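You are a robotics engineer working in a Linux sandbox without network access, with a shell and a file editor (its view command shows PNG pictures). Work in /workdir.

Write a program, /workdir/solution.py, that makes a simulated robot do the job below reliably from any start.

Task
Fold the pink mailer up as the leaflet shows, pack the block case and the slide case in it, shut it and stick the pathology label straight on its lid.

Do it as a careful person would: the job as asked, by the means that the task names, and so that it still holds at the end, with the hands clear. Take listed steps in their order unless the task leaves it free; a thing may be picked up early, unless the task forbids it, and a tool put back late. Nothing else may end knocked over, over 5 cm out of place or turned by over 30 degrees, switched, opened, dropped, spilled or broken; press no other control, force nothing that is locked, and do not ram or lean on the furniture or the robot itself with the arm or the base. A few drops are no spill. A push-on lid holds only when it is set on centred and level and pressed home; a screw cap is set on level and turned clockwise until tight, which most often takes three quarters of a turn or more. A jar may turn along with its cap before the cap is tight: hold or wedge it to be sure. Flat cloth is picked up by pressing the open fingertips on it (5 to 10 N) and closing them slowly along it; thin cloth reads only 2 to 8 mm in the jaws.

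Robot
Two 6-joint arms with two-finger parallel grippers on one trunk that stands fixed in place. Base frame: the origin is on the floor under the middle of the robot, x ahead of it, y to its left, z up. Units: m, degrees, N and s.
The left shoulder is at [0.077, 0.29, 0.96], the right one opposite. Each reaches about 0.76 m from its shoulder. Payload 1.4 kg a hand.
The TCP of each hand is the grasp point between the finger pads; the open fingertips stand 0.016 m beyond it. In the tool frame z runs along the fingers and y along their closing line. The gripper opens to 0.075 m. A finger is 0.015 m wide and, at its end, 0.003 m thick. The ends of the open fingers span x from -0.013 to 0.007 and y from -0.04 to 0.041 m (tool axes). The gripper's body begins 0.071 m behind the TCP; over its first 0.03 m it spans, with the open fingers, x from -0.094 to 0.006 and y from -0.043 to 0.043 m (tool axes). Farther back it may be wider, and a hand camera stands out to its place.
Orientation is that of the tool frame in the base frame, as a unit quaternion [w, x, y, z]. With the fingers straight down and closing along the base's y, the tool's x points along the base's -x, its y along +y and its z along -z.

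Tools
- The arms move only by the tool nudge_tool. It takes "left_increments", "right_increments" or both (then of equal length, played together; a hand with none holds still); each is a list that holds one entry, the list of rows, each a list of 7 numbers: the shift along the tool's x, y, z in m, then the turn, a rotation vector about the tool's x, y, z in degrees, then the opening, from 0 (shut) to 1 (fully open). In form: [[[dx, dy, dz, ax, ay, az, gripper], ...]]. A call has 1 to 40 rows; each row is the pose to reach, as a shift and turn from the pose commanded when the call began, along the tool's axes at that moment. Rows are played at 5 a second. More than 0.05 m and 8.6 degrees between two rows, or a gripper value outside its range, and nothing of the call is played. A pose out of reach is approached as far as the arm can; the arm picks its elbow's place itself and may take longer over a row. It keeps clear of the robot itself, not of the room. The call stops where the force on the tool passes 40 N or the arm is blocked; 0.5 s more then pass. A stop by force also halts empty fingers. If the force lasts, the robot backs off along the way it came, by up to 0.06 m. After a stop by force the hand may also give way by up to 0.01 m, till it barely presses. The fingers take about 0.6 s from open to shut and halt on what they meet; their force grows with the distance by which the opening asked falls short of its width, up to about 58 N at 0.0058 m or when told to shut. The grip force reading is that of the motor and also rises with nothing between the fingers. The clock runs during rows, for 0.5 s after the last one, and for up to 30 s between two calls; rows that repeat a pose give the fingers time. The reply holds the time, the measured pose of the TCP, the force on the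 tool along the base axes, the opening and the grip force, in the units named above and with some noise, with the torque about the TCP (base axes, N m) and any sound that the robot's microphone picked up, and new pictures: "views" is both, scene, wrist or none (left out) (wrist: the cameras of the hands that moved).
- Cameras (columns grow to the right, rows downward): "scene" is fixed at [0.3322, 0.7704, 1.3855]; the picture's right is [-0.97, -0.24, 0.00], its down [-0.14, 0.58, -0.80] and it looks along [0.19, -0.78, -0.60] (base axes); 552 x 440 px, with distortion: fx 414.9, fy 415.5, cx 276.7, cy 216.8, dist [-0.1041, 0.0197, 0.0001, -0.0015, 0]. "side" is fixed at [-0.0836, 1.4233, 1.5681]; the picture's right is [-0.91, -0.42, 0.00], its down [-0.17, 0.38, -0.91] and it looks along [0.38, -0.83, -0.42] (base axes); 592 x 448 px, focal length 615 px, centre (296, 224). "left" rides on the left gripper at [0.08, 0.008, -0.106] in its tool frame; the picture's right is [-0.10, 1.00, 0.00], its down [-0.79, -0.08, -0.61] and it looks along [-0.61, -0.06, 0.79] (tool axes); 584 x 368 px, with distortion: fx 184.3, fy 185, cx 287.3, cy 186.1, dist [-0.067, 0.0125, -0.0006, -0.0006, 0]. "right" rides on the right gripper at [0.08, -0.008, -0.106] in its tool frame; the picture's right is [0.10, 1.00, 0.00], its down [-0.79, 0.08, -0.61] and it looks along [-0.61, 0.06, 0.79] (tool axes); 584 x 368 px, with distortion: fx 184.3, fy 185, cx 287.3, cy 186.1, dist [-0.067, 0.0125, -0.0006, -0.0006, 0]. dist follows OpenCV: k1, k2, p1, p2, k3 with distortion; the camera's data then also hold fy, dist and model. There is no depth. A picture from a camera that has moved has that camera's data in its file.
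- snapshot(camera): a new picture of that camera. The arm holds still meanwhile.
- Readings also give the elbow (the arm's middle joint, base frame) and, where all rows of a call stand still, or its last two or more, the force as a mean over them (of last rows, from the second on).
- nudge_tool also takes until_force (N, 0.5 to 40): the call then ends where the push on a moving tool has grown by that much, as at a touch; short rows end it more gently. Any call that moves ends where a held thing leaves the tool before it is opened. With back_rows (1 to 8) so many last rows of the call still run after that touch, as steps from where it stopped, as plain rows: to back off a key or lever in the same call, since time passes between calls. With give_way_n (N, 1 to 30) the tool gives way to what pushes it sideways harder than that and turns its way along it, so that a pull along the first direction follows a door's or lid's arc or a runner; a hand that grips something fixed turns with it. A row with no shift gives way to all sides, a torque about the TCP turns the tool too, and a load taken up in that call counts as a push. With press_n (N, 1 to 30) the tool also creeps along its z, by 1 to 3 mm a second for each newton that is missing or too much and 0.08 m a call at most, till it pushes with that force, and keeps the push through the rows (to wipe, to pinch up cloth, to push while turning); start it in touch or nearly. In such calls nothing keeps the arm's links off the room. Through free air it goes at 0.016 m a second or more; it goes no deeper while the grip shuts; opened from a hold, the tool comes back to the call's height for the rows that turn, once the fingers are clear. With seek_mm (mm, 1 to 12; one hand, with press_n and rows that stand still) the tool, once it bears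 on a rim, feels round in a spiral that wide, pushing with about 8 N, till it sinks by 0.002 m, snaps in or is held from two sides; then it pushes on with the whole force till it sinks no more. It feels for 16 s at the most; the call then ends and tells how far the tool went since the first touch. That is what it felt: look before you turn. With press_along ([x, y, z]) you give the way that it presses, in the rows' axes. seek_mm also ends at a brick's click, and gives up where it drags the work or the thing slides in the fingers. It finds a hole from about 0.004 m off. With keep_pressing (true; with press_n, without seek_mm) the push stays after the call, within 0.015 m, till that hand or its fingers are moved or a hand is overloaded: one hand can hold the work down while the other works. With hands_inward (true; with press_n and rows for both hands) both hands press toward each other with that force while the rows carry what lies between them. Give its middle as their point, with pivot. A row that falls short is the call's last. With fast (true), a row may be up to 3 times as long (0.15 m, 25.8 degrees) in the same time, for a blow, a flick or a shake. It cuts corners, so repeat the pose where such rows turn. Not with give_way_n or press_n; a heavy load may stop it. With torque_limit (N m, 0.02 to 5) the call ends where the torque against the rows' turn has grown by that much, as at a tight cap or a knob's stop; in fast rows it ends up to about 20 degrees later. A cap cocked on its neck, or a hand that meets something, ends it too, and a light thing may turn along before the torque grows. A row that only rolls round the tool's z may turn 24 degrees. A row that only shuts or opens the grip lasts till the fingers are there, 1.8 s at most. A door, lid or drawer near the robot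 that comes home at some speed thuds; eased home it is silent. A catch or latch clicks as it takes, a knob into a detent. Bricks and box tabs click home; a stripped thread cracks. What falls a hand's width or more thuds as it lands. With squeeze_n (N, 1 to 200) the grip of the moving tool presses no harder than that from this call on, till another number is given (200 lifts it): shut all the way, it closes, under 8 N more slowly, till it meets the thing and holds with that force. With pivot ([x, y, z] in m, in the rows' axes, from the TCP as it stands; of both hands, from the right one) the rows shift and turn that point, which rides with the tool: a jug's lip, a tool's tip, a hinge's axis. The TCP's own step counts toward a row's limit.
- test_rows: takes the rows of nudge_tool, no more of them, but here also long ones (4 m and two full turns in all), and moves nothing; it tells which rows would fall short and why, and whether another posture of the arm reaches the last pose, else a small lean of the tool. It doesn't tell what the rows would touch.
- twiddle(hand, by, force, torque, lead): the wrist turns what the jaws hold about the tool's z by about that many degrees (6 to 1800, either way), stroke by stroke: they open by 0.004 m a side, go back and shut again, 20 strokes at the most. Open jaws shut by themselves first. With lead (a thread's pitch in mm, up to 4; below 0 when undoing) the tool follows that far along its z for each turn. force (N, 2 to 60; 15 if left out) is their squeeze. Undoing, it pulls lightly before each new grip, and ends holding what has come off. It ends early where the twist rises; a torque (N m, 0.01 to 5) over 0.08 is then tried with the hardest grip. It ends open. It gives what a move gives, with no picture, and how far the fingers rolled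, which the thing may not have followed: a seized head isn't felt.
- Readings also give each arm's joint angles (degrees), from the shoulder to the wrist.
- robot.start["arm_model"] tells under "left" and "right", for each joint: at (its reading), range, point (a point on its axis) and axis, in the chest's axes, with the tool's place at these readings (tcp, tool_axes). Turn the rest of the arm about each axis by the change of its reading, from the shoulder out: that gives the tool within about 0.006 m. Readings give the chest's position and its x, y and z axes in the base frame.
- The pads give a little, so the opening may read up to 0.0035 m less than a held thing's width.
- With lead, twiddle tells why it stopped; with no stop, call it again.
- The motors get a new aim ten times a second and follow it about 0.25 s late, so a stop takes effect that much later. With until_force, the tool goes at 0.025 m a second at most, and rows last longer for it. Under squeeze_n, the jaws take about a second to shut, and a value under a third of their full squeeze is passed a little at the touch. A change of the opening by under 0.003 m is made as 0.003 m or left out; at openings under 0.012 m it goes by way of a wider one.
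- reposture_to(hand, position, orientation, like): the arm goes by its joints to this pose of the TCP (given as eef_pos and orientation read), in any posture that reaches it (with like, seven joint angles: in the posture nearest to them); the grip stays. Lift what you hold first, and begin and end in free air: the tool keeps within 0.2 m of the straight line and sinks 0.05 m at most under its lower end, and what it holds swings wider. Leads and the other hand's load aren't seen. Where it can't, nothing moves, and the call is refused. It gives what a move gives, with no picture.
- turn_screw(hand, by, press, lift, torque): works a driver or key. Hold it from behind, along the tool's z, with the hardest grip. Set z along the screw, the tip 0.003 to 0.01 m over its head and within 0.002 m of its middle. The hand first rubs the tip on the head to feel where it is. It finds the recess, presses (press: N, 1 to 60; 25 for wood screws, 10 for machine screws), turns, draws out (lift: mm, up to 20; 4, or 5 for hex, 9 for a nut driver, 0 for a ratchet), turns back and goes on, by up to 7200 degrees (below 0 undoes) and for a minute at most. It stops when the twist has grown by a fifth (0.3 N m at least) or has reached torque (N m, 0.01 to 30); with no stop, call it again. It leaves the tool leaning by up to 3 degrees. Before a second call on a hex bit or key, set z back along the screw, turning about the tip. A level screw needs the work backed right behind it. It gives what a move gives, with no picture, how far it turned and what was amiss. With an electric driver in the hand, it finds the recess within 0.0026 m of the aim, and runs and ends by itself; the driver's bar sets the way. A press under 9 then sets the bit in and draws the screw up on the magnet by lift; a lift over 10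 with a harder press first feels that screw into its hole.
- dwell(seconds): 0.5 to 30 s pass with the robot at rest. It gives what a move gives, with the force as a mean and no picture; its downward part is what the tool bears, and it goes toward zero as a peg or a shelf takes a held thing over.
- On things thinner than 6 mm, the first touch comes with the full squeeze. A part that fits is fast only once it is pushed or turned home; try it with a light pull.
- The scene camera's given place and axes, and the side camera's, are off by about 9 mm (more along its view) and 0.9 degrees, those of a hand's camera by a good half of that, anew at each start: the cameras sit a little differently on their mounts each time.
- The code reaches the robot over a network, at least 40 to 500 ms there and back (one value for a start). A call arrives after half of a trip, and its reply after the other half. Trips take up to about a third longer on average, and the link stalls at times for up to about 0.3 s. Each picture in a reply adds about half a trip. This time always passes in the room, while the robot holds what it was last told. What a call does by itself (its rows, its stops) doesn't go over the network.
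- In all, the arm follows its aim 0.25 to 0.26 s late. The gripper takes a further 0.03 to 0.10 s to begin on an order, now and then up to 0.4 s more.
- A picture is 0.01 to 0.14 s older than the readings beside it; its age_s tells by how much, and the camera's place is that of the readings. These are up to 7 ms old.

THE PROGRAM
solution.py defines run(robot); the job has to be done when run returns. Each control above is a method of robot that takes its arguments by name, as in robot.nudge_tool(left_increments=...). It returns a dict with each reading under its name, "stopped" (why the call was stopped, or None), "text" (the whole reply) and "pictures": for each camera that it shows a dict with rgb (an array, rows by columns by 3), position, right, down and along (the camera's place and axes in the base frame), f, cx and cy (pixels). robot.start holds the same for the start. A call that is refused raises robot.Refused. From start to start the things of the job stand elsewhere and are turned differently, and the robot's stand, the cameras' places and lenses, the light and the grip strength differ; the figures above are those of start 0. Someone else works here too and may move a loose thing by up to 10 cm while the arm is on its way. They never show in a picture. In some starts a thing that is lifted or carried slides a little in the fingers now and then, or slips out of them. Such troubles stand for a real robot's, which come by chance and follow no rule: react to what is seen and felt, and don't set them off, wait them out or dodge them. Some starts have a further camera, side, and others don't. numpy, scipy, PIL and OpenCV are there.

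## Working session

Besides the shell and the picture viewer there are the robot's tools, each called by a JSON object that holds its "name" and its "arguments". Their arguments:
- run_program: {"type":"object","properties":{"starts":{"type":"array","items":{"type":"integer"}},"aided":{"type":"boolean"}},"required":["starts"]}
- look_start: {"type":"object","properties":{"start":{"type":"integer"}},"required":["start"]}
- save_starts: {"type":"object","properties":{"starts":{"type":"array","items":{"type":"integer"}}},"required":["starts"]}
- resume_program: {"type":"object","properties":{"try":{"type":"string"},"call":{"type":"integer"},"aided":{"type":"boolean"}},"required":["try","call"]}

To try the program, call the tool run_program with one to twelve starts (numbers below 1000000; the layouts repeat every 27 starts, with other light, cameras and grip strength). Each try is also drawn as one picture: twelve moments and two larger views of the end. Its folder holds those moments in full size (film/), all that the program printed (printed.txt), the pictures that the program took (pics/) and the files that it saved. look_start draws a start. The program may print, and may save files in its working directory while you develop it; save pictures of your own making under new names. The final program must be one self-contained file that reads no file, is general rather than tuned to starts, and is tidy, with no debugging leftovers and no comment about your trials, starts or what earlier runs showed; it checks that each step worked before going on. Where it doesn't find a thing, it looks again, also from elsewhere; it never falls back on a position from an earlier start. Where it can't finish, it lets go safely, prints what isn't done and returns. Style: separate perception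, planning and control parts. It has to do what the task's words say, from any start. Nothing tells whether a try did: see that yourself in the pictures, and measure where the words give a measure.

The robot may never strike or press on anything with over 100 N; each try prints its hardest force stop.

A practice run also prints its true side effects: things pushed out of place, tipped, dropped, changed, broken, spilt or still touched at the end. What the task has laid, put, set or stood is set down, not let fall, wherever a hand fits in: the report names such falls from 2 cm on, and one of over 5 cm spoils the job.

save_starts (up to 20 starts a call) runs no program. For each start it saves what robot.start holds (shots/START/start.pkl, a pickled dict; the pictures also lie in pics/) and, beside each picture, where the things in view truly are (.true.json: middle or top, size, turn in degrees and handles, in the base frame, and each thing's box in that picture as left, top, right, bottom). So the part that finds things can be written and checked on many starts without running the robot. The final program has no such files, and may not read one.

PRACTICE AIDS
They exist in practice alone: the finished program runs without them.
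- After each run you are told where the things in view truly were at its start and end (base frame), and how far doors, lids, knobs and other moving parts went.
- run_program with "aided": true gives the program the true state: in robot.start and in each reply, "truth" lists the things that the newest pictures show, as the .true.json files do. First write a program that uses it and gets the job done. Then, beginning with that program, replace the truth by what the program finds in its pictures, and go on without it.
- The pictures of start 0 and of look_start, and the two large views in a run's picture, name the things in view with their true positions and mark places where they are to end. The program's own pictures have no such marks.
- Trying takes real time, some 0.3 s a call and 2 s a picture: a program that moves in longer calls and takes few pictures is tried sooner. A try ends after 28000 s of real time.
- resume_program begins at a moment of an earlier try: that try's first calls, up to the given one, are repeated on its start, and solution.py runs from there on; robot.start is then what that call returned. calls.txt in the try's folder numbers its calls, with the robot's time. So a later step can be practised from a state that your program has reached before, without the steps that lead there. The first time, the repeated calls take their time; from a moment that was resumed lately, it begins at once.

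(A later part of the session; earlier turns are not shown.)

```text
truly, parts that move: pink mailer right front ear turns from 90 (shut) to 0 (open) degrees: -0 at the start, -25.8 to 158 on the way, 89.5 at the end; pink mailer right outer wall turns from 90 (shut) to 0 (open) degrees: -0 at the start, -0 to 90.5 on the way, 89.6 at the end; pink mailer right wall top turns from 90 (shut) to 0 (open) degrees: -0 at the start, -0.1 to 98.4 on the way, 81.5 at the end; pink mailer front wall turns from 90 (shut) to 0 (open) degrees: 0 at the start, 0 to 145.8 on the way, 89.2 at the end; pink mailer right inner wall turns from 90 (shut) to 0 (open) degrees: -0 at the start, -1.6 to 102.5 on the way, 97.7 at the end; pink mailer right back ear turns from 90 (shut) to 0 (open) degrees: 0 at the start, 0 to 161.4 on the way, 89.5 at the end; pink mailer back wall turns from 90 (shut) to 0 (open) degrees: -0 at the start, -0 to 91.2 on the way, 91.2 at the end; pink mailer left front ear turns from 90 (shut) to 0 (open) degrees: -0 at the start, -26.1 to 157.6 on the way, 89.5 at the end

start 90: the program ran to its end; ended at 600 s after 272 calls; force stops 0; side effects: none; picture: runs/084_start90/film.png
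truly, at the start (base frame, m): pink mailer middle [0.484, 0.245, 0.741], turned -58.0 degrees; block case middle [0.637, -0.127, 0.758], turned -98.0 degrees; pink mailer inside top [0.488, 0.247, 0.743], turned -58.0 degrees; slide case middle [0.565, -0.117, 0.757], turned -98.0 degrees; pathology label middle [0.736, -0.141, 0.823], turned -98.0 degrees; pink mailer front wall middle [0.414, 0.201, 0.741], turned to 0.0 degrees (shut 90.0, open 0.0); pink mailer left front ear middle [0.361, 0.289, 0.741], turned to -0.0 degrees (shut 90.0, open 0.0); pink mailer right front ear middle [0.469, 0.115, 0.741], turned to -0.0 degrees (shut 90.0, open 0.0); pink mailer left outer wall middle [0.424, 0.343, 0.741], turned to -0.0 degrees (shut 90.0, open 0.0); pink mailer left wall top middle [0.405, 0.372, 0.741], turned to -0.0 degrees (shut 90.0, open 0.0); pink mailer right outer wall middle [0.545, 0.147, 0.741], turned to -0.0 degrees (shut 90.0, open 0.0); pink mailer left inner wall middle [0.387, 0.401, 0.741], turned to -0.0 degrees (shut 90.0, open 0.0); pink mailer right wall top middle [0.563, 0.118, 0.741], turned to -0.0 degrees (shut 90.0, open 0.0); pink mailer back wall middle [0.555, 0.289, 0.741], turned to -0.0 degrees (shut 90.0, open 0.0); pink mailer left back ear middle [0.499, 0.375, 0.741], turned to 0.0 degrees (shut 90.0, open 0.0); pink mailer right inner wall middle [0.581, 0.089, 0.741], turned to -0.0 degrees (shut 90.0, open 0.0)
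truly, at the end (base frame, m): pink mailer middle [0.524, 0.196, 0.742], turned -98.0 degrees; block case middle [0.637, -0.127, 0.758], turned -98.0 degrees; pink mailer inside top [0.528, 0.195, 0.743], turned -98.0 degrees; slide case middle [0.565, -0.117, 0.757], turned -98.0 degrees; pathology label middle [0.736, -0.141, 0.823], turned -98.0 degrees; pink mailer left front ear middle [0.459, 0.299, 0.763], turned to 55.5 degrees (shut 90.0, open 0.0); pink mailer front wall middle [0.442, 0.208, 0.745], turned to 6.4 degrees (shut 90.0, open 0.0); pink mailer left outer wall middle [0.541, 0.31, 0.742], turned to 0.0 degrees (shut 90.0, open 0.0); pink mailer left wall top middle [0.546, 0.344, 0.742], turned to -0.0 degrees (shut 90.0, open 0.0); pink mailer left inner wall middle [0.551, 0.378, 0.742], turned to 0.0 degrees (shut 90.0, open 0.0); pink mailer right front ear middle [0.428, 0.106, 0.745], turned to 0.0 degrees (shut 90.0, open 0.0); pink mailer left back ear middle [0.62, 0.285, 0.742], turned to 0.1 degrees (shut 90.0, open 0.0); pink mailer right outer wall middle [0.507, 0.082, 0.742], turned to 0.0 degrees (shut 90.0, open 0.0); pink mailer back wall middle [0.606, 0.184, 0.742], turned to 0.0 degrees (shut 90.0, open 0.0); pink mailer right wall top middle [0.502, 0.048, 0.742], turned to -0.0 degrees (shut 90.0, open 0.0); pink mailer right inner wall middle [0.497, 0.014, 0.742], turned to 0.0 degrees (shut 90.0, open 0.0)
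truly, parts that move: pink mailer front wall turns from 90 (shut) to 0 (open) degrees: 0 at the start, 0 to 23 on the way, 6.4 at the end; pink mailer left front ear turns from 90 (shut) to 0 (open) degrees: -0 at the start, -0 to 98.5 on the way, 55.5 at the end; pink mailer right front ear turns from 90 (shut) to 0 (open) degrees: -0 at the start, -0 to -0 on the way, 0 at the end; pink mailer left outer wall turns from 90 (shut) to 0 (open) degrees: -0 at the start, -0 to -0 on the way, 0 at the end; pink mailer left wall top turns from 90 (shut) to 0 (open) degrees: -0 at the start, -0 to -0 on the way, -0 at the end; pink mailer right outer wall turns from 90 (shut) to 0 (open) degrees: -0 at the start, -0 to -0 on the way, 0 at the end; pink mailer left inner wall turns from 90 (shut) to 0 (open) degrees: -0 at the start, -0 to -0 on the way, 0 at the end; pink mailer right wall top turns from 90 (shut) to 0 (open) degrees: -0 at the start, -0 to -0 on the way, -0 at the end
Stopped: bending the front wall up did not work. Not done: bending the front wall up, raising the front wall, straightening the left front ear, folding the front wall, folding the left front ear, bending the left back ear up, folding the left back ear, folding the right front ear, bending the right back ear up, folding the right back ear, making the back and right walls, making the left wall, packing the block case, packing the slide case, folding the tuck flap, folding the right wing, folding the left wing, shutting the lid, peeling the label off, laying the label on the lid, pressing the label down.

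start 92: the program ran to its end; ended at 1018 s after 452 calls; force stops 0; side effects: none; picture: runs/084_start92/film.png
truly, at the start (base frame, m): pink mailer middle [0.439, 0.167, 0.741], turned -85.0 degrees; block case middle [0.511, -0.188, 0.758], turned -97.0 degrees; pink mailer inside top [0.443, 0.167, 0.743], turned -85.0 degrees; slide case middle [0.44, -0.18, 0.757], turned -97.0 degrees; pathology label middle [0.611, -0.2, 0.823], turned -97.0 degrees; pink mailer front wall middle [0.357, 0.16, 0.741], turned to 0.0 degrees (shut 90.0, open 0.0); pink mailer right front ear middle [0.367, 0.058, 0.741], turned to -0.0 degrees (shut 90.0, open 0.0); pink mailer right outer wall middle [0.449, 0.052, 0.741], turned to -0.0 degrees (shut 90.0, open 0.0); pink mailer left front ear middle [0.35, 0.262, 0.741], turned to -0.0 degrees (shut 90.0, open 0.0); pink mailer right wall top middle [0.452, 0.018, 0.741], turned to -0.0 degrees (shut 90.0, open 0.0); pink mailer right inner wall middle [0.455, -0.016, 0.741], turned to -0.0 degrees (shut 90.0, open 0.0); pink mailer left outer wall middle [0.43, 0.281, 0.741], turned to -0.0 degrees (shut 90.0, open 0.0); dispatch board middle [0.561, -0.194, 0.744], turned -97.0 degrees; pink mailer back wall middle [0.522, 0.174, 0.741], turned to -0.0 degrees (shut 90.0, open 0.0); pink mailer right back ear middle [0.529, 0.071, 0.741], turned to 0.0 degrees (shut 90.0, open 0.0); pink mailer left wall top middle [0.427, 0.316, 0.741], turned to -0.0 degrees (shut 90.0, open 0.0)
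truly, at the end (base frame, m): pink mailer middle [0.41, 0.049, 0.741], turned -88.0 degrees; block case middle [0.417, 0.021, 0.753], turned -177.0 degrees; pink mailer inside top [0.414, 0.049, 0.743], turned -88.0 degrees; slide case middle [0.415, 0.078, 0.752], turned -174.0 degrees; pathology label middle [0.408, 0.029, 0.804], turned -89.0 degrees; pink mailer left wall top middle [0.407, 0.129, 0.805], turned to 81.2 degrees (shut 90.0, open 0.0); pink mailer left front ear middle [0.378, 0.128, 0.772], turned to 89.5 degrees (shut 90.0, open 0.0); pink mailer left outer wall middle [0.407, 0.132, 0.773], turned to 89.6 degrees (shut 90.0, open 0.0); pink mailer left inner wall middle [0.408, 0.125, 0.775], turned to 98.1 degrees (shut 90.0, open 0.0); pink mailer left lid wing middle [0.409, 0.117, 0.78], turned to 100.4 degrees (shut 90.0, open 0.0); pink mailer left back ear middle [0.436, 0.13, 0.771], turned to 89.5 degrees (shut 90.0, open 0.0); dispatch board middle [0.561, -0.194, 0.744], turned -97.0 degrees; pink mailer right wall top middle [0.413, -0.031, 0.805], turned to 81.7 degrees (shut 90.0, open 0.0); pink mailer lid middle [0.41, 0.049, 0.802], turned to 91.5 degrees (shut 90.0, open 0.0); pink mailer front wall middle [0.358, 0.047, 0.773], turned to 89.2 degrees (shut 90.0, open 0.0); pink mailer tuck flap middle [0.361, 0.047, 0.772], turned to 88.1 degrees (shut 90.0, open 0.0)
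truly, parts that move: pink mailer front wall turns from 90 (shut) to 0 (open) degrees: 0 at the start, 0 to 145.4 on the way, 89.2 at the end; pink mailer right front ear turns from 90 (shut) to 0 (open) degrees: -0 at the start, -24.7 to 158.4 on the way, 89.5 at the end; pink mailer right outer wall turns from 90 (shut) to 0 (open) degrees: -0 at the start, -0 to 90.6 on the way, 89.6 at the end; pink mailer left front ear turns from 90 (shut) to 0 (open) degrees: -0 at the start, -26.1 to 159.8 on the way, 89.5 at the end; pink mailer right wall top turns from 90 (shut) to 0 (open) degrees: -0 at the start, -0 to 98.1 on the way, 81.7 at the end; pink mailer right inner wall turns from 90 (shut) to 0 (open) degrees: -0 at the start, -0 to 100 on the way, 97.6 at the end; pink mailer left outer wall turns from 90 (shut) to 0 (open) degrees: -0 at the start, -0 to 90.4 on the way, 89.6 at the end; pink mailer back wall turns from 90 (shut) to 0 (open) degrees: -0 at the start, -0 to 91.2 on the way, 91.2 at the end

start 93: the program ran to its end; ended at 976 s after 434 calls; force stops 0; side effects: none; picture: runs/084_start93/film.png
truly, at the start (base frame, m): pink mailer middle [0.377, 0.054, 0.741], turned -109.0 degrees; block case middle [0.556, -0.238, 0.758], turned -97.0 degrees; pink mailer inside top [0.381, 0.052, 0.743], turned -109.0 degrees; slide case middle [0.485, -0.23, 0.757], turned -97.0 degrees; pathology label middle [0.656, -0.25, 0.823], turned -97.0 degrees; pink mailer front wall middle [0.299, 0.08, 0.741], turned to 0.0 degrees (shut 90.0, open 0.0); pink mailer right front ear middle [0.267, -0.017, 0.741], turned to -0.0 degrees (shut 90.0, open 0.0); pink mailer left front ear middle [0.333, 0.177, 0.741], turned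 to -0.0 degrees (shut 90.0, open 0.0); pink mailer right outer wall middle [0.34, -0.055, 0.741], turned to -0.0 degrees (shut 90.0, open 0.0); pink mailer right wall top middle [0.329, -0.088, 0.741], turned to -0.0 degrees (shut 90.0, open 0.0); pink mailer right inner wall middle [0.318, -0.12, 0.741], turned to -0.0 degrees (shut 90.0, open 0.0); pink mailer left outer wall middle [0.414, 0.162, 0.741], turned to -0.0 degrees (shut 90.0, open 0.0); pink mailer back wall middle [0.456, 0.027, 0.741], turned to -0.0 degrees (shut 90.0, open 0.0); pink mailer left wall top middle [0.425, 0.195, 0.741], turned to -0.0 degrees (shut 90.0, open 0.0); pink mailer right back ear middle [0.421, -0.07, 0.741], turned to 0.0 degrees (shut 90.0, open 0.0); pink mailer left back ear middle [0.487, 0.124, 0.741], turned to 0.0 degrees (shut 90.0, open 0.0)
truly, at the end (base frame, m): pink mailer middle [0.44, 0.037, 0.741], turned -92.0 degrees; block case middle [0.447, 0.008, 0.753], turned -179.0 degrees; pink mailer inside top [0.444, 0.037, 0.743], turned -92.0 degrees; slide case middle [0.447, 0.063, 0.752], turned -180.0 degrees; pathology label middle [0.441, 0.018, 0.804], turned -92.0 degrees; pink mailer left wall top middle [0.442, 0.117, 0.805], turned to 80.9 degrees (shut 90.0, open 0.0); pink mailer left front ear middle [0.413, 0.118, 0.772], turned to 89.5 degrees (shut 90.0, open 0.0); pink mailer left outer wall middle [0.442, 0.12, 0.773], turned to 89.6 degrees (shut 90.0, open 0.0); pink mailer left inner wall middle [0.442, 0.113, 0.775], turned to 98.4 degrees (shut 90.0, open 0.0); pink mailer left lid wing middle [0.444, 0.105, 0.78], turned to 100.3 degrees (shut 90.0, open 0.0); pink mailer left back ear middle [0.471, 0.116, 0.771], turned to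 89.5 degrees (shut 90.0, open 0.0); pink mailer right wall top middle [0.438, -0.043, 0.805], turned to 81.1 degrees (shut 90.0, open 0.0); pink mailer right front ear middle [0.409, -0.042, 0.772], turned to 89.5 degrees (shut 90.0, open 0.0); pink mailer right outer wall middle [0.438, -0.047, 0.773], turned to 89.6 degrees (shut 90.0, open 0.0); dispatch board middle [0.606, -0.244, 0.744], turned -97.0 degrees; pink mailer front wall middle [0.388, 0.038, 0.773], turned to 89.2 degrees (shut 90.0, open 0.0)
truly, parts that move: pink mailer front wall turns from 90 (shut) to 0 (open) degrees: 0 at the start, -0.1 to 145.7 on the way, 89.2 at the end; pink mailer right front ear turns from 90 (shut) to 0 (open) degrees: -0 at the start, -25.7 to 162.3 on the way, 89.5 at the end; pink mailer left front ear turns from 90 (shut) to 0 (open) degrees: -0 at the start, -26.7 to 158.4 on the way, 89.5 at the end; pink mailer right outer wall turns from 90 (shut) to 0 (open) degrees: -0 at the start, -0 to 90.6 on the way, 89.6 at the end; pink mailer right wall top turns from 90 (shut) to 0 (open) degrees: -0 at the start, -0.2 to 98.7 on the way, 81.1 at the end; pink mailer right inner wall turns from 90 (shut) to 0 (open) degrees: -0 at the start, -0.1 to 99.6 on the way, 98.2 at the end; pink mailer left outer wall turns from 90 (shut) to 0 (open) degrees: -0 at the start, -0 to 90.4 on the way, 89.6 at the end; pink mailer back wall turns from 90 (shut) to 0 (open) degrees: -0 at the start, -0 to 91.2 on the way, 91.2 at the end

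start 94: the program ran to its end; ended at 1389 s after 679 calls; force stops 0; side effects: none; picture: runs/084_start94/film.png
truly, at the start (base frame, m): pink mailer middle [0.445, 0.091, 0.741], turned -153.0 degrees; block case middle [0.542, -0.276, 0.758], turned -93.0 degrees; pink mailer inside top [0.447, 0.088, 0.743], turned -153.0 degrees; slide case middle [0.47, -0.272, 0.757], turned -93.0 degrees; pathology label middle [0.643, -0.282, 0.823], turned -93.0 degrees; pink mailer right inner wall middle [0.281, 0.007, 0.741], turned to -0.0 degrees (shut 90.0, open 0.0); pink mailer right wall top middle [0.311, 0.023, 0.741], turned to -0.0 degrees (shut 90.0, open 0.0); pink mailer right outer wall middle [0.342, 0.039, 0.741], turned to -0.0 degrees (shut 90.0, open 0.0); pink mailer right front ear middle [0.316, 0.117, 0.741], turned to -0.0 degrees (shut 90.0, open 0.0); pink mailer right back ear middle [0.391, -0.028, 0.741], turned to 0.0 degrees (shut 90.0, open 0.0); pink mailer front wall middle [0.407, 0.165, 0.741], turned to 0.0 degrees (shut 90.0, open 0.0); pink mailer back wall middle [0.483, 0.017, 0.741], turned to -0.0 degrees (shut 90.0, open 0.0); pink mailer right lid wing middle [0.435, -0.098, 0.741], turned to 0.0 degrees (shut 90.0, open 0.0); pink mailer lid middle [0.52, -0.055, 0.741], turned to -0.0 degrees (shut 90.0, open 0.0); pink mailer left front ear middle [0.499, 0.211, 0.741], turned to -0.0 degrees (shut 90.0, open 0.0); pink mailer left outer wall middle [0.547, 0.144, 0.741], turned to -0.0 degrees (shut 90.0, open 0.0)
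truly, at the end (base frame, m): pink mailer middle [0.432, 0.06, 0.741], turned -93.0 degrees; block case middle [0.44, 0.027, 0.753], turned 176.0 degrees; pink mailer inside top [0.436, 0.06, 0.743], turned -93.0 degrees; slide case middle [0.441, 0.087, 0.752], turned 177.0 degrees; pathology label middle [0.643, -0.282, 0.823], turned -93.0 degrees; pink mailer left wall top middle [0.437, 0.14, 0.805], turned to 78.9 degrees (shut 90.0, open 0.0); pink mailer left front ear middle [0.408, 0.142, 0.772], turned to 89.5 degrees (shut 90.0, open 0.0); pink mailer left outer wall middle [0.437, 0.143, 0.773], turned to 89.7 degrees (shut 90.0, open 0.0); pink mailer left inner wall middle [0.437, 0.136, 0.775], turned to 100.3 degrees (shut 90.0, open 0.0); pink mailer left lid wing middle [0.439, 0.129, 0.779], turned to 98.0 degrees (shut 90.0, open 0.0); pink mailer left back ear middle [0.466, 0.138, 0.771], turned to 89.5 degrees (shut 90.0, open 0.0); pink mailer front wall middle [0.38, 0.063, 0.773], turned to 88.7 degrees (shut 90.0, open 0.0); pink mailer tuck flap middle [0.384, 0.063, 0.772], turned to 87.4 degrees (shut 90.0, open 0.0); pink mailer lid middle [0.433, 0.06, 0.802], turned to 92.1 degrees (shut 90.0, open 0.0); dispatch board middle [0.592, -0.279, 0.744], turned -93.0 degrees; pink mailer back wall middle [0.484, 0.057, 0.773], turned to 90.5 degrees (shut 90.0, open 0.0)
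truly, parts that move: pink mailer right inner wall turns from 90 (shut) to 0 (open) degrees: -0 at the start, -0 to 107.7 on the way, 102.6 at the end; pink mailer right wall top turns from 90 (shut) to 0 (open) degrees: -0 at the start, -0 to 84.1 on the way, 76.6 at the end; pink mailer right outer wall turns from 90 (shut) to 0 (open) degrees: -0 at the start, -0 to 90.5 on the way, 89.7 at the end; pink mailer right front ear turns from 90 (shut) to 0 (open) degrees: -0 at the start, -26.7 to 160.6 on the way, 89.5 at the end; pink mailer right back ear turns from 90 (shut) to 0 (open) degrees: 0 at the start, 0 to 172 on the way, 89.5 at the end; pink mailer front wall turns from 90 (shut) to 0 (open) degrees: 0 at the start, 0 to 146.1 on the way, 88.7 at the end; pink mailer back wall turns from 90 (shut) to 0 (open) degrees: -0 at the start, -0 to 91.2 on the way, 90.5 at the end; pink mailer right lid wing turns from 90 (shut) to 0 (open) degrees: 0 at the start, 0 to 168.4 on the way, 97.8 at the end
Stopped: peeling the label off did not work. Not done: peeling the label off, laying the label on the lid, pressing the label down.

start 95: the program ran to its end; ended at 1164 s after 487 calls; force stops 0; side effects: none; picture: runs/084_start95/film.png
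truly, at the start (base frame, m): pink mailer middle [0.414, 0.156, 0.741], turned -43.0 degrees; block case middle [0.542, -0.242, 0.758], turned -85.0 degrees; pink mailer inside top [0.416, 0.159, 0.743], turned -43.0 degrees; slide case middle [0.47, -0.248, 0.757], turned -85.0 degrees; pathology label middle [0.642, -0.232, 0.823], turned -85.0 degrees; pink mailer left front ear middle [0.283, 0.166, 0.741], turned to -0.0 degrees (shut 90.0, open 0.0); pink mailer front wall middle [0.358, 0.095, 0.741], turned to 0.0 degrees (shut 90.0, open 0.0); pink mailer left outer wall middle [0.329, 0.234, 0.741], turned to -0.0 degrees (shut 90.0, open 0.0); pink mailer left wall top middle [0.304, 0.258, 0.741], turned to -0.0 degrees (shut 90.0, open 0.0); pink mailer left inner wall middle [0.279, 0.281, 0.741], turned to -0.0 degrees (shut 90.0, open 0.0); pink mailer right front ear middle [0.434, 0.027, 0.741], turned to -0.0 degrees (shut 90.0, open 0.0); pink mailer left back ear middle [0.394, 0.286, 0.741], turned to 0.0 degrees (shut 90.0, open 0.0); pink mailer back wall middle [0.47, 0.217, 0.741], turned to -0.0 degrees (shut 90.0, open 0.0); pink mailer right outer wall middle [0.498, 0.078, 0.741], turned to -0.0 degrees (shut 90.0, open 0.0); pink mailer right wall top middle [0.524, 0.054, 0.741], turned to -0.0 degrees (shut 90.0, open 0.0); pink mailer right back ear middle [0.544, 0.146, 0.741], turned to 0.0 degrees (shut 90.0, open 0.0)
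truly, at the end (base frame, m): pink mailer middle [0.426, 0.024, 0.741], turned -92.0 degrees; block case middle [0.431, -0.008, 0.753], turned 178.0 degrees; pink mailer inside top [0.43, 0.023, 0.743], turned -92.0 degrees; slide case middle [0.434, 0.05, 0.759], turned 179.0 degrees; pathology label middle [0.422, 0.0, 0.804], turned -93.0 degrees; pink mailer left wall top middle [0.429, 0.104, 0.805], turned to 83.2 degrees (shut 90.0, open 0.0); pink mailer left front ear middle [0.399, 0.105, 0.772], turned to 89.5 degrees (shut 90.0, open 0.0); pink mailer left outer wall middle [0.429, 0.107, 0.773], turned to 89.6 degrees (shut 90.0, open 0.0); pink mailer left inner wall middle [0.429, 0.1, 0.775], turned to 96.1 degrees (shut 90.0, open 0.0); pink mailer left lid wing middle [0.43, 0.091, 0.78], turned to 100.8 degrees (shut 90.0, open 0.0); pink mailer left back ear middle [0.457, 0.102, 0.771], turned to 89.5 degrees (shut 90.0, open 0.0); pink mailer right wall top middle [0.422, -0.057, 0.805], turned to 80.8 degrees (shut 90.0, open 0.0); pink mailer right front ear middle [0.393, -0.055, 0.772], turned to 89.5 degrees (shut 90.0, open 0.0); pink mailer front wall middle [0.374, 0.026, 0.773], turned to 89.2 degrees (shut 90.0, open 0.0); pink mailer tuck flap middle [0.377, 0.025, 0.772], turned to 88.1 degrees (shut 90.0, open 0.0); pink mailer right outer wall middle [0.422, -0.06, 0.773], turned to 89.6 degrees (shut 90.0, open 0.0)
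truly, parts that move: pink mailer left front ear turns from 90 (shut) to 0 (open) degrees: -0 at the start, -25.1 to 158.2 on the way, 89.5 at the end; pink mailer front wall turns from 90 (shut) to 0 (open) degrees: 0 at the start, 0 to 145.2 on the way, 89.2 at the end; pink mailer left outer wall turns from 90 (shut) to 0 (open) degrees: -0 at the start, -0.2 to 90.4 on the way, 89.6 at the end; pink mailer left wall top turns from 90 (shut) to 0 (open) degrees: -0 at the start, -0.1 to 98.5 on the way, 83.2 at the end; pink mailer left inner wall turns from 90 (shut) to 0 (open) degrees: -0 at the start, -0 to 98.2 on the way, 96.1 at the end; pink mailer right front ear turns from 90 (shut) to 0 (open) degrees: -0 at the start, -24.3 to 160.3 on the way, 89.5 at the end; pink mailer left back ear turns from 90 (shut) to 0 (open) degrees: 0 at the start, 0 to 166.7 on the way, 89.5 at the end; pink mailer back wall turns from 90 (shut) to 0 (open) degrees: -0 at the start, -0.2 to 91.2 on the way, 91.2 at the end

start 96: the program ran to its end; ended at 1002 s after 447 calls; force stops 0; side effects: none; picture: runs/084_start96/film.png
truly, at the start (base frame, m): pink mailer middle [0.445, 0.106, 0.741], turned -87.0 degrees; block case middle [0.567, -0.24, 0.758], turned -94.0 degrees; pink mailer inside top [0.449, 0.107, 0.743], turned -87.0 degrees; slide case middle [0.495, -0.234, 0.757], turned -94.0 degrees; pathology label middle [0.667, -0.248, 0.823], turned -94.0 degrees; pink mailer front wall middle [0.363, 0.102, 0.741], turned to 0.0 degrees (shut 90.0, open 0.0); pink mailer right front ear middle [0.37, 0.0, 0.741], turned to -0.0 degrees (shut 90.0, open 0.0); pink mailer right inner wall middle [0.455, -0.077, 0.741],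 turned to -0.0 degrees (shut 90.0, open 0.0); pink mailer left front ear middle [0.358, 0.204, 0.741], turned to -0.0 degrees (shut 90.0, open 0.0); pink mailer right outer wall middle [0.452, -0.009, 0.741], turned to -0.0 degrees (shut 90.0, open 0.0); pink mailer right wall top middle [0.454, -0.043, 0.741], turned to -0.0 degrees (shut 90.0, open 0.0); pink mailer left outer wall middle [0.439, 0.221, 0.741], turned to -0.0 degrees (shut 90.0, open 0.0); dispatch board middle [0.617, -0.244, 0.744], turned -94.0 degrees; pink mailer right back ear middle [0.532, 0.008, 0.741], turned to 0.0 degrees (shut 90.0, open 0.0); pink mailer back wall middle [0.528, 0.111, 0.741], turned to -0.0 degrees (shut 90.0, open 0.0); pink mailer left wall top middle [0.437, 0.256, 0.741], turned to -0.0 degrees (shut 90.0, open 0.0)
truly, at the end (base frame, m): pink mailer middle [0.428, 0.041, 0.741], turned -88.0 degrees; block case middle [0.438, 0.012, 0.753], turned -174.0 degrees; pink mailer inside top [0.432, 0.041, 0.743], turned -88.0 degrees; slide case middle [0.433, 0.066, 0.752], turned -177.0 degrees; pathology label middle [0.429, 0.018, 0.804], turned -89.0 degrees; pink mailer left wall top middle [0.425, 0.121, 0.805], turned to 80.5 degrees (shut 90.0, open 0.0); pink mailer left front ear middle [0.396, 0.12, 0.772], turned to 89.5 degrees (shut 90.0, open 0.0); pink mailer left outer wall middle [0.425, 0.124, 0.773], turned to 89.6 degrees (shut 90.0, open 0.0); pink mailer left inner wall middle [0.425, 0.117, 0.775], turned to 98.7 degrees (shut 90.0, open 0.0); pink mailer left lid wing middle [0.427, 0.109, 0.78], turned to 100.8 degrees (shut 90.0, open 0.0); pink mailer left back ear middle [0.453, 0.122, 0.771], turned to 89.5 degrees (shut 90.0,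 open 0.0); pink mailer right wall top middle [0.43, -0.039, 0.805], turned to 82.3 degrees (shut 90.0, open 0.0); pink mailer right front ear middle [0.401, -0.04, 0.772], turned to 89.5 degrees (shut 90.0, open 0.0); pink mailer lid middle [0.428, 0.041, 0.802], turned to 91.5 degrees (shut 90.0, open 0.0); pink mailer front wall middle [0.376, 0.039, 0.773], turned to 89.2 degrees (shut 90.0, open 0.0); pink mailer right outer wall middle [0.43, -0.043, 0.773], turned to 89.6 degrees (shut 90.0, open 0.0)
truly, parts that move: pink mailer front wall turns from 90 (shut) to 0 (open) degrees: 0 at the start, 0 to 145.5 on the way, 89.2 at the end; pink mailer right front ear turns from 90 (shut) to 0 (open) degrees: -0 at the start, -25.1 to 159.4 on the way, 89.5 at the end; pink mailer right inner wall turns from 90 (shut) to 0 (open) degrees: -0 at the start, -0 to 100.4 on the way, 97 at the end; pink mailer left front ear turns from 90 (shut) to 0 (open) degrees: -0 at the start, -25.5 to 158 on the way, 89.5 at the end; pink mailer right outer wall turns from 90 (shut) to 0 (open) degrees: -0 at the start, -0 to 90.6 on the way, 89.6 at the end; pink mailer right wall top turns from 90 (shut) to 0 (open) degrees: -0 at the start, -0 to 98.7 on the way, 82.3 at the end; pink mailer left outer wall turns from 90 (shut) to 0 (open) degrees: -0 at the start, -0 to 90.4 on the way, 89.6 at the end; pink mailer right back ear turns from 90 (shut) to 0 (open) degrees: 0 at the start, 0 to 168.2 on the way, 89.5 at the end

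start 97: the program ran to its end; ended at 1007 s after 477 calls; force stops 0; side effects: none; picture: runs/084_start97/film.png
truly, at the start (base frame, m): pink mailer middle [0.475, 0.225, 0.741], turned -80.0 degrees; block case middle [0.612, -0.126, 0.758], turned -99.0 degrees; pink mailer inside top [0.479, 0.225, 0.743], turned -80.0 degrees; slide case middle [0.541, -0.115, 0.757], turned -99.0 degrees; pathology label middle [0.712, -0.142, 0.823], turned -99.0 degrees; pink mailer front wall middle [0.394, 0.21, 0.741], turned to 0.0 degrees (shut 90.0, open 0.0); pink mailer left front ear middle [0.377, 0.312, 0.741], turned to -0.0 degrees (shut 90.0, open 0.0); pink mailer right front ear middle [0.412, 0.11, 0.741], turned to -0.0 degrees (shut 90.0, open 0.0); pink mailer left outer wall middle [0.455, 0.338, 0.741], turned to -0.0 degrees (shut 90.0, open 0.0); pink mailer right outer wall middle [0.495, 0.111, 0.741], turned to -0.0 degrees (shut 90.0, open 0.0); pink mailer left wall top middle [0.45, 0.372, 0.741], turned to -0.0 degrees (shut 90.0, open 0.0); pink mailer back wall middle [0.557, 0.239, 0.741], turned to -0.0 degrees (shut 90.0, open 0.0); pink mailer right wall top middle [0.501, 0.077, 0.741], turned to -0.0 degrees (shut 90.0, open 0.0); pink mailer left inner wall middle [0.444, 0.406, 0.741], turned to -0.0 degrees (shut 90.0, open 0.0); pink mailer left back ear middle [0.538, 0.34, 0.741], turned to 0.0 degrees (shut 90.0, open 0.0); pink mailer right back ear middle [0.573, 0.138, 0.741], turned to 0.0 degrees (shut 90.0, open 0.0)
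truly, at the end (base frame, m): pink mailer middle [0.452, 0.039, 0.741], turned -94.0 degrees; block case middle [0.458, 0.01, 0.753], turned 179.0 degrees; pink mailer inside top [0.456, 0.038, 0.743], turned -94.0 degrees; slide case middle [0.461, 0.064, 0.752], turned 177.0 degrees; pathology label middle [0.451, 0.021, 0.804], turned -95.0 degrees; pink mailer left wall top middle [0.458, 0.118, 0.805], turned to 81.0 degrees (shut 90.0, open 0.0); pink mailer left front ear middle [0.428, 0.121, 0.772], turned to 89.5 degrees (shut 90.0, open 0.0); pink mailer left outer wall middle [0.458, 0.122, 0.773], turned to 89.6 degrees (shut 90.0, open 0.0); pink mailer left inner wall middle [0.457, 0.115, 0.775], turned to 98.3 degrees (shut 90.0, open 0.0); pink mailer left lid wing middle [0.458, 0.106, 0.78], turned to 100.3 degrees (shut 90.0, open 0.0); pink mailer left back ear middle [0.486, 0.116, 0.771], turned to 89.5 degrees (shut 90.0, open 0.0); pink mailer right wall top middle [0.446, -0.041, 0.805], turned to 83.8 degrees (shut 90.0, open 0.0); pink mailer front wall middle [0.4, 0.042, 0.773], turned to 89.3 degrees (shut 90.0, open 0.0); pink mailer tuck flap middle [0.403, 0.042, 0.772], turned to 88.1 degrees (shut 90.0, open 0.0); pink mailer right front ear middle [0.417, -0.039, 0.772], turned to 89.4 degrees (shut 90.0, open 0.0); pink mailer lid middle [0.452, 0.038, 0.802], turned to 91.5 degrees (shut 90.0, open 0.0)
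truly, parts that move: pink mailer front wall turns from 90 (shut) to 0 (open) degrees: 0 at the start, 0 to 146 on the way, 89.3 at the end; pink mailer left front ear turns from 90 (shut) to 0 (open) degrees: -0 at the start, -26.8 to 159.6 on the way, 89.5 at the end; pink mailer right front ear turns from 90 (shut) to 0 (open) degrees: -0 at the start, -26.5 to 161.2 on the way, 89.4 at the end; pink mailer left outer wall turns from 90 (shut) to 0 (open) degrees: -0 at the start, -0 to 90.4 on the way, 89.6 at the end; pink mailer right outer wall turns from 90 (shut) to 0 (open) degrees: -0 at the start, -0 to 90.5 on the way, 89.6 at the end; pink mailer left wall top turns from 90 (shut) to 0 (open) degrees: -0 at the start, -0 to 98.4 on the way, 81 at the end; pink mailer back wall turns from 90 (shut) to 0 (open) degrees: -0 at the start, -0.1 to 91.2 on the way, 91.1 at the end; pink mailer right wall top turns from 90 (shut) to 0 (open) degrees: -0 at the start, -0 to 98.1 on the way, 83.8 at the end

start 99: the program ran to its end; ended at 1157 s after 484 calls; force stops 0; side effects: none; picture: runs/084_start99/film.png
truly, at the start (base frame, m): pink mailer middle [0.447, 0.179, 0.741], turned -105.0 degrees; block case middle [0.562, -0.149, 0.758], turned -87.0 degrees; pink mailer inside top [0.451, 0.178, 0.743], turned -105.0 degrees; slide case middle [0.49, -0.153, 0.757], turned -87.0 degrees; pathology label middle [0.662, -0.143, 0.823], turned -87.0 degrees; pink mailer front wall middle [0.368, 0.2, 0.741], turned to 0.0 degrees (shut 90.0, open 0.0); pink mailer right front ear middle [0.342, 0.101, 0.741], turned to -0.0 degrees (shut 90.0, open 0.0); pink mailer left front ear middle [0.395, 0.299, 0.741], turned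 to -0.0 degrees (shut 90.0, open 0.0); pink mailer right outer wall middle [0.418, 0.068, 0.741], turned to -0.0 degrees (shut 90.0, open 0.0); pink mailer left outer wall middle [0.477, 0.29, 0.741], turned to -0.0 degrees (shut 90.0, open 0.0); pink mailer right wall top middle [0.409, 0.034, 0.741], turned to -0.0 degrees (shut 90.0, open 0.0); pink mailer back wall middle [0.528, 0.158, 0.741], turned to -0.0 degrees (shut 90.0, open 0.0); pink mailer left wall top middle [0.486, 0.324, 0.741], turned to -0.0 degrees (shut 90.0, open 0.0); pink mailer right inner wall middle [0.4, 0.001, 0.741], turned to -0.0 degrees (shut 90.0, open 0.0); pink mailer right back ear middle [0.5, 0.059, 0.741], turned to 0.0 degrees (shut 90.0, open 0.0); pink mailer left back ear middle [0.553, 0.257, 0.741], turned to 0.0 degrees (shut 90.0, open 0.0)
truly, at the end (base frame, m): pink mailer middle [0.426, 0.038, 0.741], turned -93.0 degrees; block case middle [0.433, 0.011, 0.753], turned -180.0 degrees; pink mailer inside top [0.43, 0.038, 0.743], turned -93.0 degrees; slide case middle [0.434, 0.064, 0.752], turned 179.0 degrees; pathology label middle [0.423, 0.019, 0.804], turned -95.0 degrees; pink mailer left wall top middle [0.43, 0.118, 0.805], turned to 82.8 degrees (shut 90.0, open 0.0); pink mailer left front ear middle [0.401, 0.119, 0.772], turned to 89.5 degrees (shut 90.0, open 0.0); pink mailer left outer wall middle [0.43, 0.122, 0.773], turned to 89.6 degrees (shut 90.0, open 0.0); pink mailer left inner wall middle [0.43, 0.114, 0.775], turned to 96.5 degrees (shut 90.0, open 0.0); pink mailer left lid wing middle [0.431, 0.106, 0.78], turned to 100.7 degrees (shut 90.0, open 0.0); pink mailer left back ear middle [0.458, 0.117, 0.771], turned to 89.5 degrees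 (shut 90.0, open 0.0); pink mailer right wall top middle [0.423, -0.042, 0.805], turned to 81.4 degrees (shut 90.0, open 0.0); pink mailer front wall middle [0.375, 0.04, 0.773], turned to 89.2 degrees (shut 90.0, open 0.0); pink mailer tuck flap middle [0.378, 0.04, 0.772], turned to 88.1 degrees (shut 90.0, open 0.0); pink mailer lid middle [0.427, 0.038, 0.802], turned to 91.5 degrees (shut 90.0, open 0.0); pink mailer right front ear middle [0.394, -0.041, 0.772], turned to 89.5 degrees (shut 90.0, open 0.0)
truly, parts that move: pink mailer front wall turns from 90 (shut) to 0 (open) degrees: 0 at the start, 0 to 145.5 on the way, 89.2 at the end; pink mailer right front ear turns from 90 (shut) to 0 (open) degrees: -0 at the start, -24.9 to 161.5 on the way, 89.5 at the end; pink mailer left front ear turns from 90 (shut) to 0 (open) degrees: -0 at the start, -25.9 to 158.1 on the way, 89.5 at the end; pink mailer right outer wall turns from 90 (shut) to 0 (open) degrees: -0 at the start, -0 to 90.7 on the way, 89.6 at the end; pink mailer left outer wall turns from 90 (shut) to 0 (open) degrees: -0 at the start, -0 to 90.4 on the way, 89.6 at the end; pink mailer right wall top turns from 90 (shut) to 0 (open) degrees: -0 at the start, -0.1 to 89.9 on the way, 81.4 at the end; pink mailer back wall turns from 90 (shut) to 0 (open) degrees: -0 at the start, -0 to 91.2 on the way, 91.2 at the end; pink mailer left wall top turns from 90 (shut) to 0 (open) degrees: -0 at the start, -0 to 98.5 on the way, 82.8 at the end

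start 84: the program ran to its end; ended at 1098 s after 468 calls; force stops 0; side effects: none; picture: runs/084_start84/film.png
truly, at the start (base frame, m): pink mailer middle [0.431, 0.208, 0.741], turned -58.0 degrees; block case middle [0.554, -0.137, 0.758], turned -96.0 degrees; pink mailer inside top [0.434, 0.211, 0.743], turned -58.0 degrees; slide case middle [0.482, -0.129, 0.757], turned -96.0 degrees; pathology label middle [0.654, -0.148, 0.823], turned -96.0 degrees; pink mailer front wall middle [0.361, 0.165, 0.741], turned to 0.0 degrees (shut 90.0, open 0.0); pink mailer right front ear middle [0.417, 0.078, 0.741], turned to -0.0 degrees (shut 90.0, open 0.0); pink mailer left front ear middle [0.308, 0.252, 0.741], turned to -0.0 degrees (shut 90.0, open 0.0); pink mailer right outer wall middle [0.492, 0.111, 0.741], turned to -0.0 degrees (shut 90.0, open 0.0); pink mailer left outer wall middle [0.37, 0.306, 0.741], turned to -0.0 degrees (shut 90.0, open 0.0); pink mailer right wall top middle [0.511, 0.082, 0.741], turned to -0.0 degrees (shut 90.0, open 0.0); pink mailer left wall top middle [0.351, 0.335, 0.741], turned to -0.0 degrees (shut 90.0, open 0.0); pink mailer right inner wall middle [0.529, 0.053, 0.741], turned to -0.0 degrees (shut 90.0, open 0.0); pink mailer back wall middle [0.502, 0.253, 0.741], turned to -0.0 degrees (shut 90.0, open 0.0); pink mailer left inner wall middle [0.333, 0.364, 0.741], turned to -0.0 degrees (shut 90.0, open 0.0); pink mailer right back ear middle [0.555, 0.165, 0.741], turned to 0.0 degrees (shut 90.0, open 0.0)
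truly, at the end (base frame, m): pink mailer middle [0.424, 0.066, 0.741], turned -83.0 degrees; block case middle [0.439, 0.04, 0.753], turned -172.0 degrees; pink mailer inside top [0.428, 0.066, 0.743], turned -83.0 degrees; slide case middle [0.428, 0.092, 0.752], turned -171.0 degrees; pathology label middle [0.427, 0.045, 0.804], turned -84.0 degrees; pink mailer left wall top middle [0.414, 0.145, 0.805], turned to 81.5 degrees (shut 90.0, open 0.0); pink mailer left front ear middle [0.385, 0.142, 0.772], turned to 89.5 degrees (shut 90.0, open 0.0); pink mailer left outer wall middle [0.414, 0.149, 0.773], turned to 89.6 degrees (shut 90.0, open 0.0); pink mailer left inner wall middle [0.415, 0.142, 0.775], turned to 97.8 degrees (shut 90.0, open 0.0); pink mailer left lid wing middle [0.417, 0.133, 0.78], turned to 100.6 degrees (shut 90.0, open 0.0); pink mailer left back ear middle [0.442, 0.149, 0.771], turned to 89.5 degrees (shut 90.0, open 0.0); pink mailer lid middle [0.424, 0.066, 0.802], turned to 91.5 degrees (shut 90.0, open 0.0); pink mailer front wall middle [0.373, 0.059, 0.773], turned to 89.2 degrees (shut 90.0, open 0.0); pink mailer tuck flap middle [0.376, 0.06, 0.772], turned to 88.1 degrees (shut 90.0, open 0.0); pink mailer back wall middle [0.475, 0.072, 0.773], turned to 91.2 degrees (shut 90.0, open 0.0); pink mailer right wall top middle [0.434, -0.014, 0.805], turned to 84.1 degrees (shut 90.0, open 0.0)
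truly, parts that move: pink mailer front wall turns from 90 (shut) to 0 (open) degrees: 0 at the start, 0 to 146.5 on the way, 89.2 at the end; pink mailer right front ear turns from 90 (shut) to 0 (open) degrees: -0 at the start, -27.9 to 160.5 on the way, 89.4 at the end; pink mailer left front ear turns from 90 (shut) to 0 (open) degrees: -0 at the start, -27.9 to 158.5 on the way, 89.5 at the end; pink mailer right outer wall turns from 90 (shut) to 0 (open) degrees: -0 at the start, -0 to 90.5 on the way, 89.6 at the end; pink mailer left outer wall turns from 90 (shut) to 0 (open) degrees: -0 at the start, -0 to 90.4 on the way, 89.6 at the end; pink mailer right wall top turns from 90 (shut) to 0 (open) degrees: -0 at the start, -0 to 98 on the way, 84.1 at the end; pink mailer left wall top turns from 90 (shut) to 0 (open) degrees: -0 at the start, -0.1 to 98.2 on the way, 81.5 at the end; pink mailer right inner wall turns from 90 (shut) to 0 (open) degrees: -0 at the start, -0 to 110.8 on the way, 95.2 at the end
```

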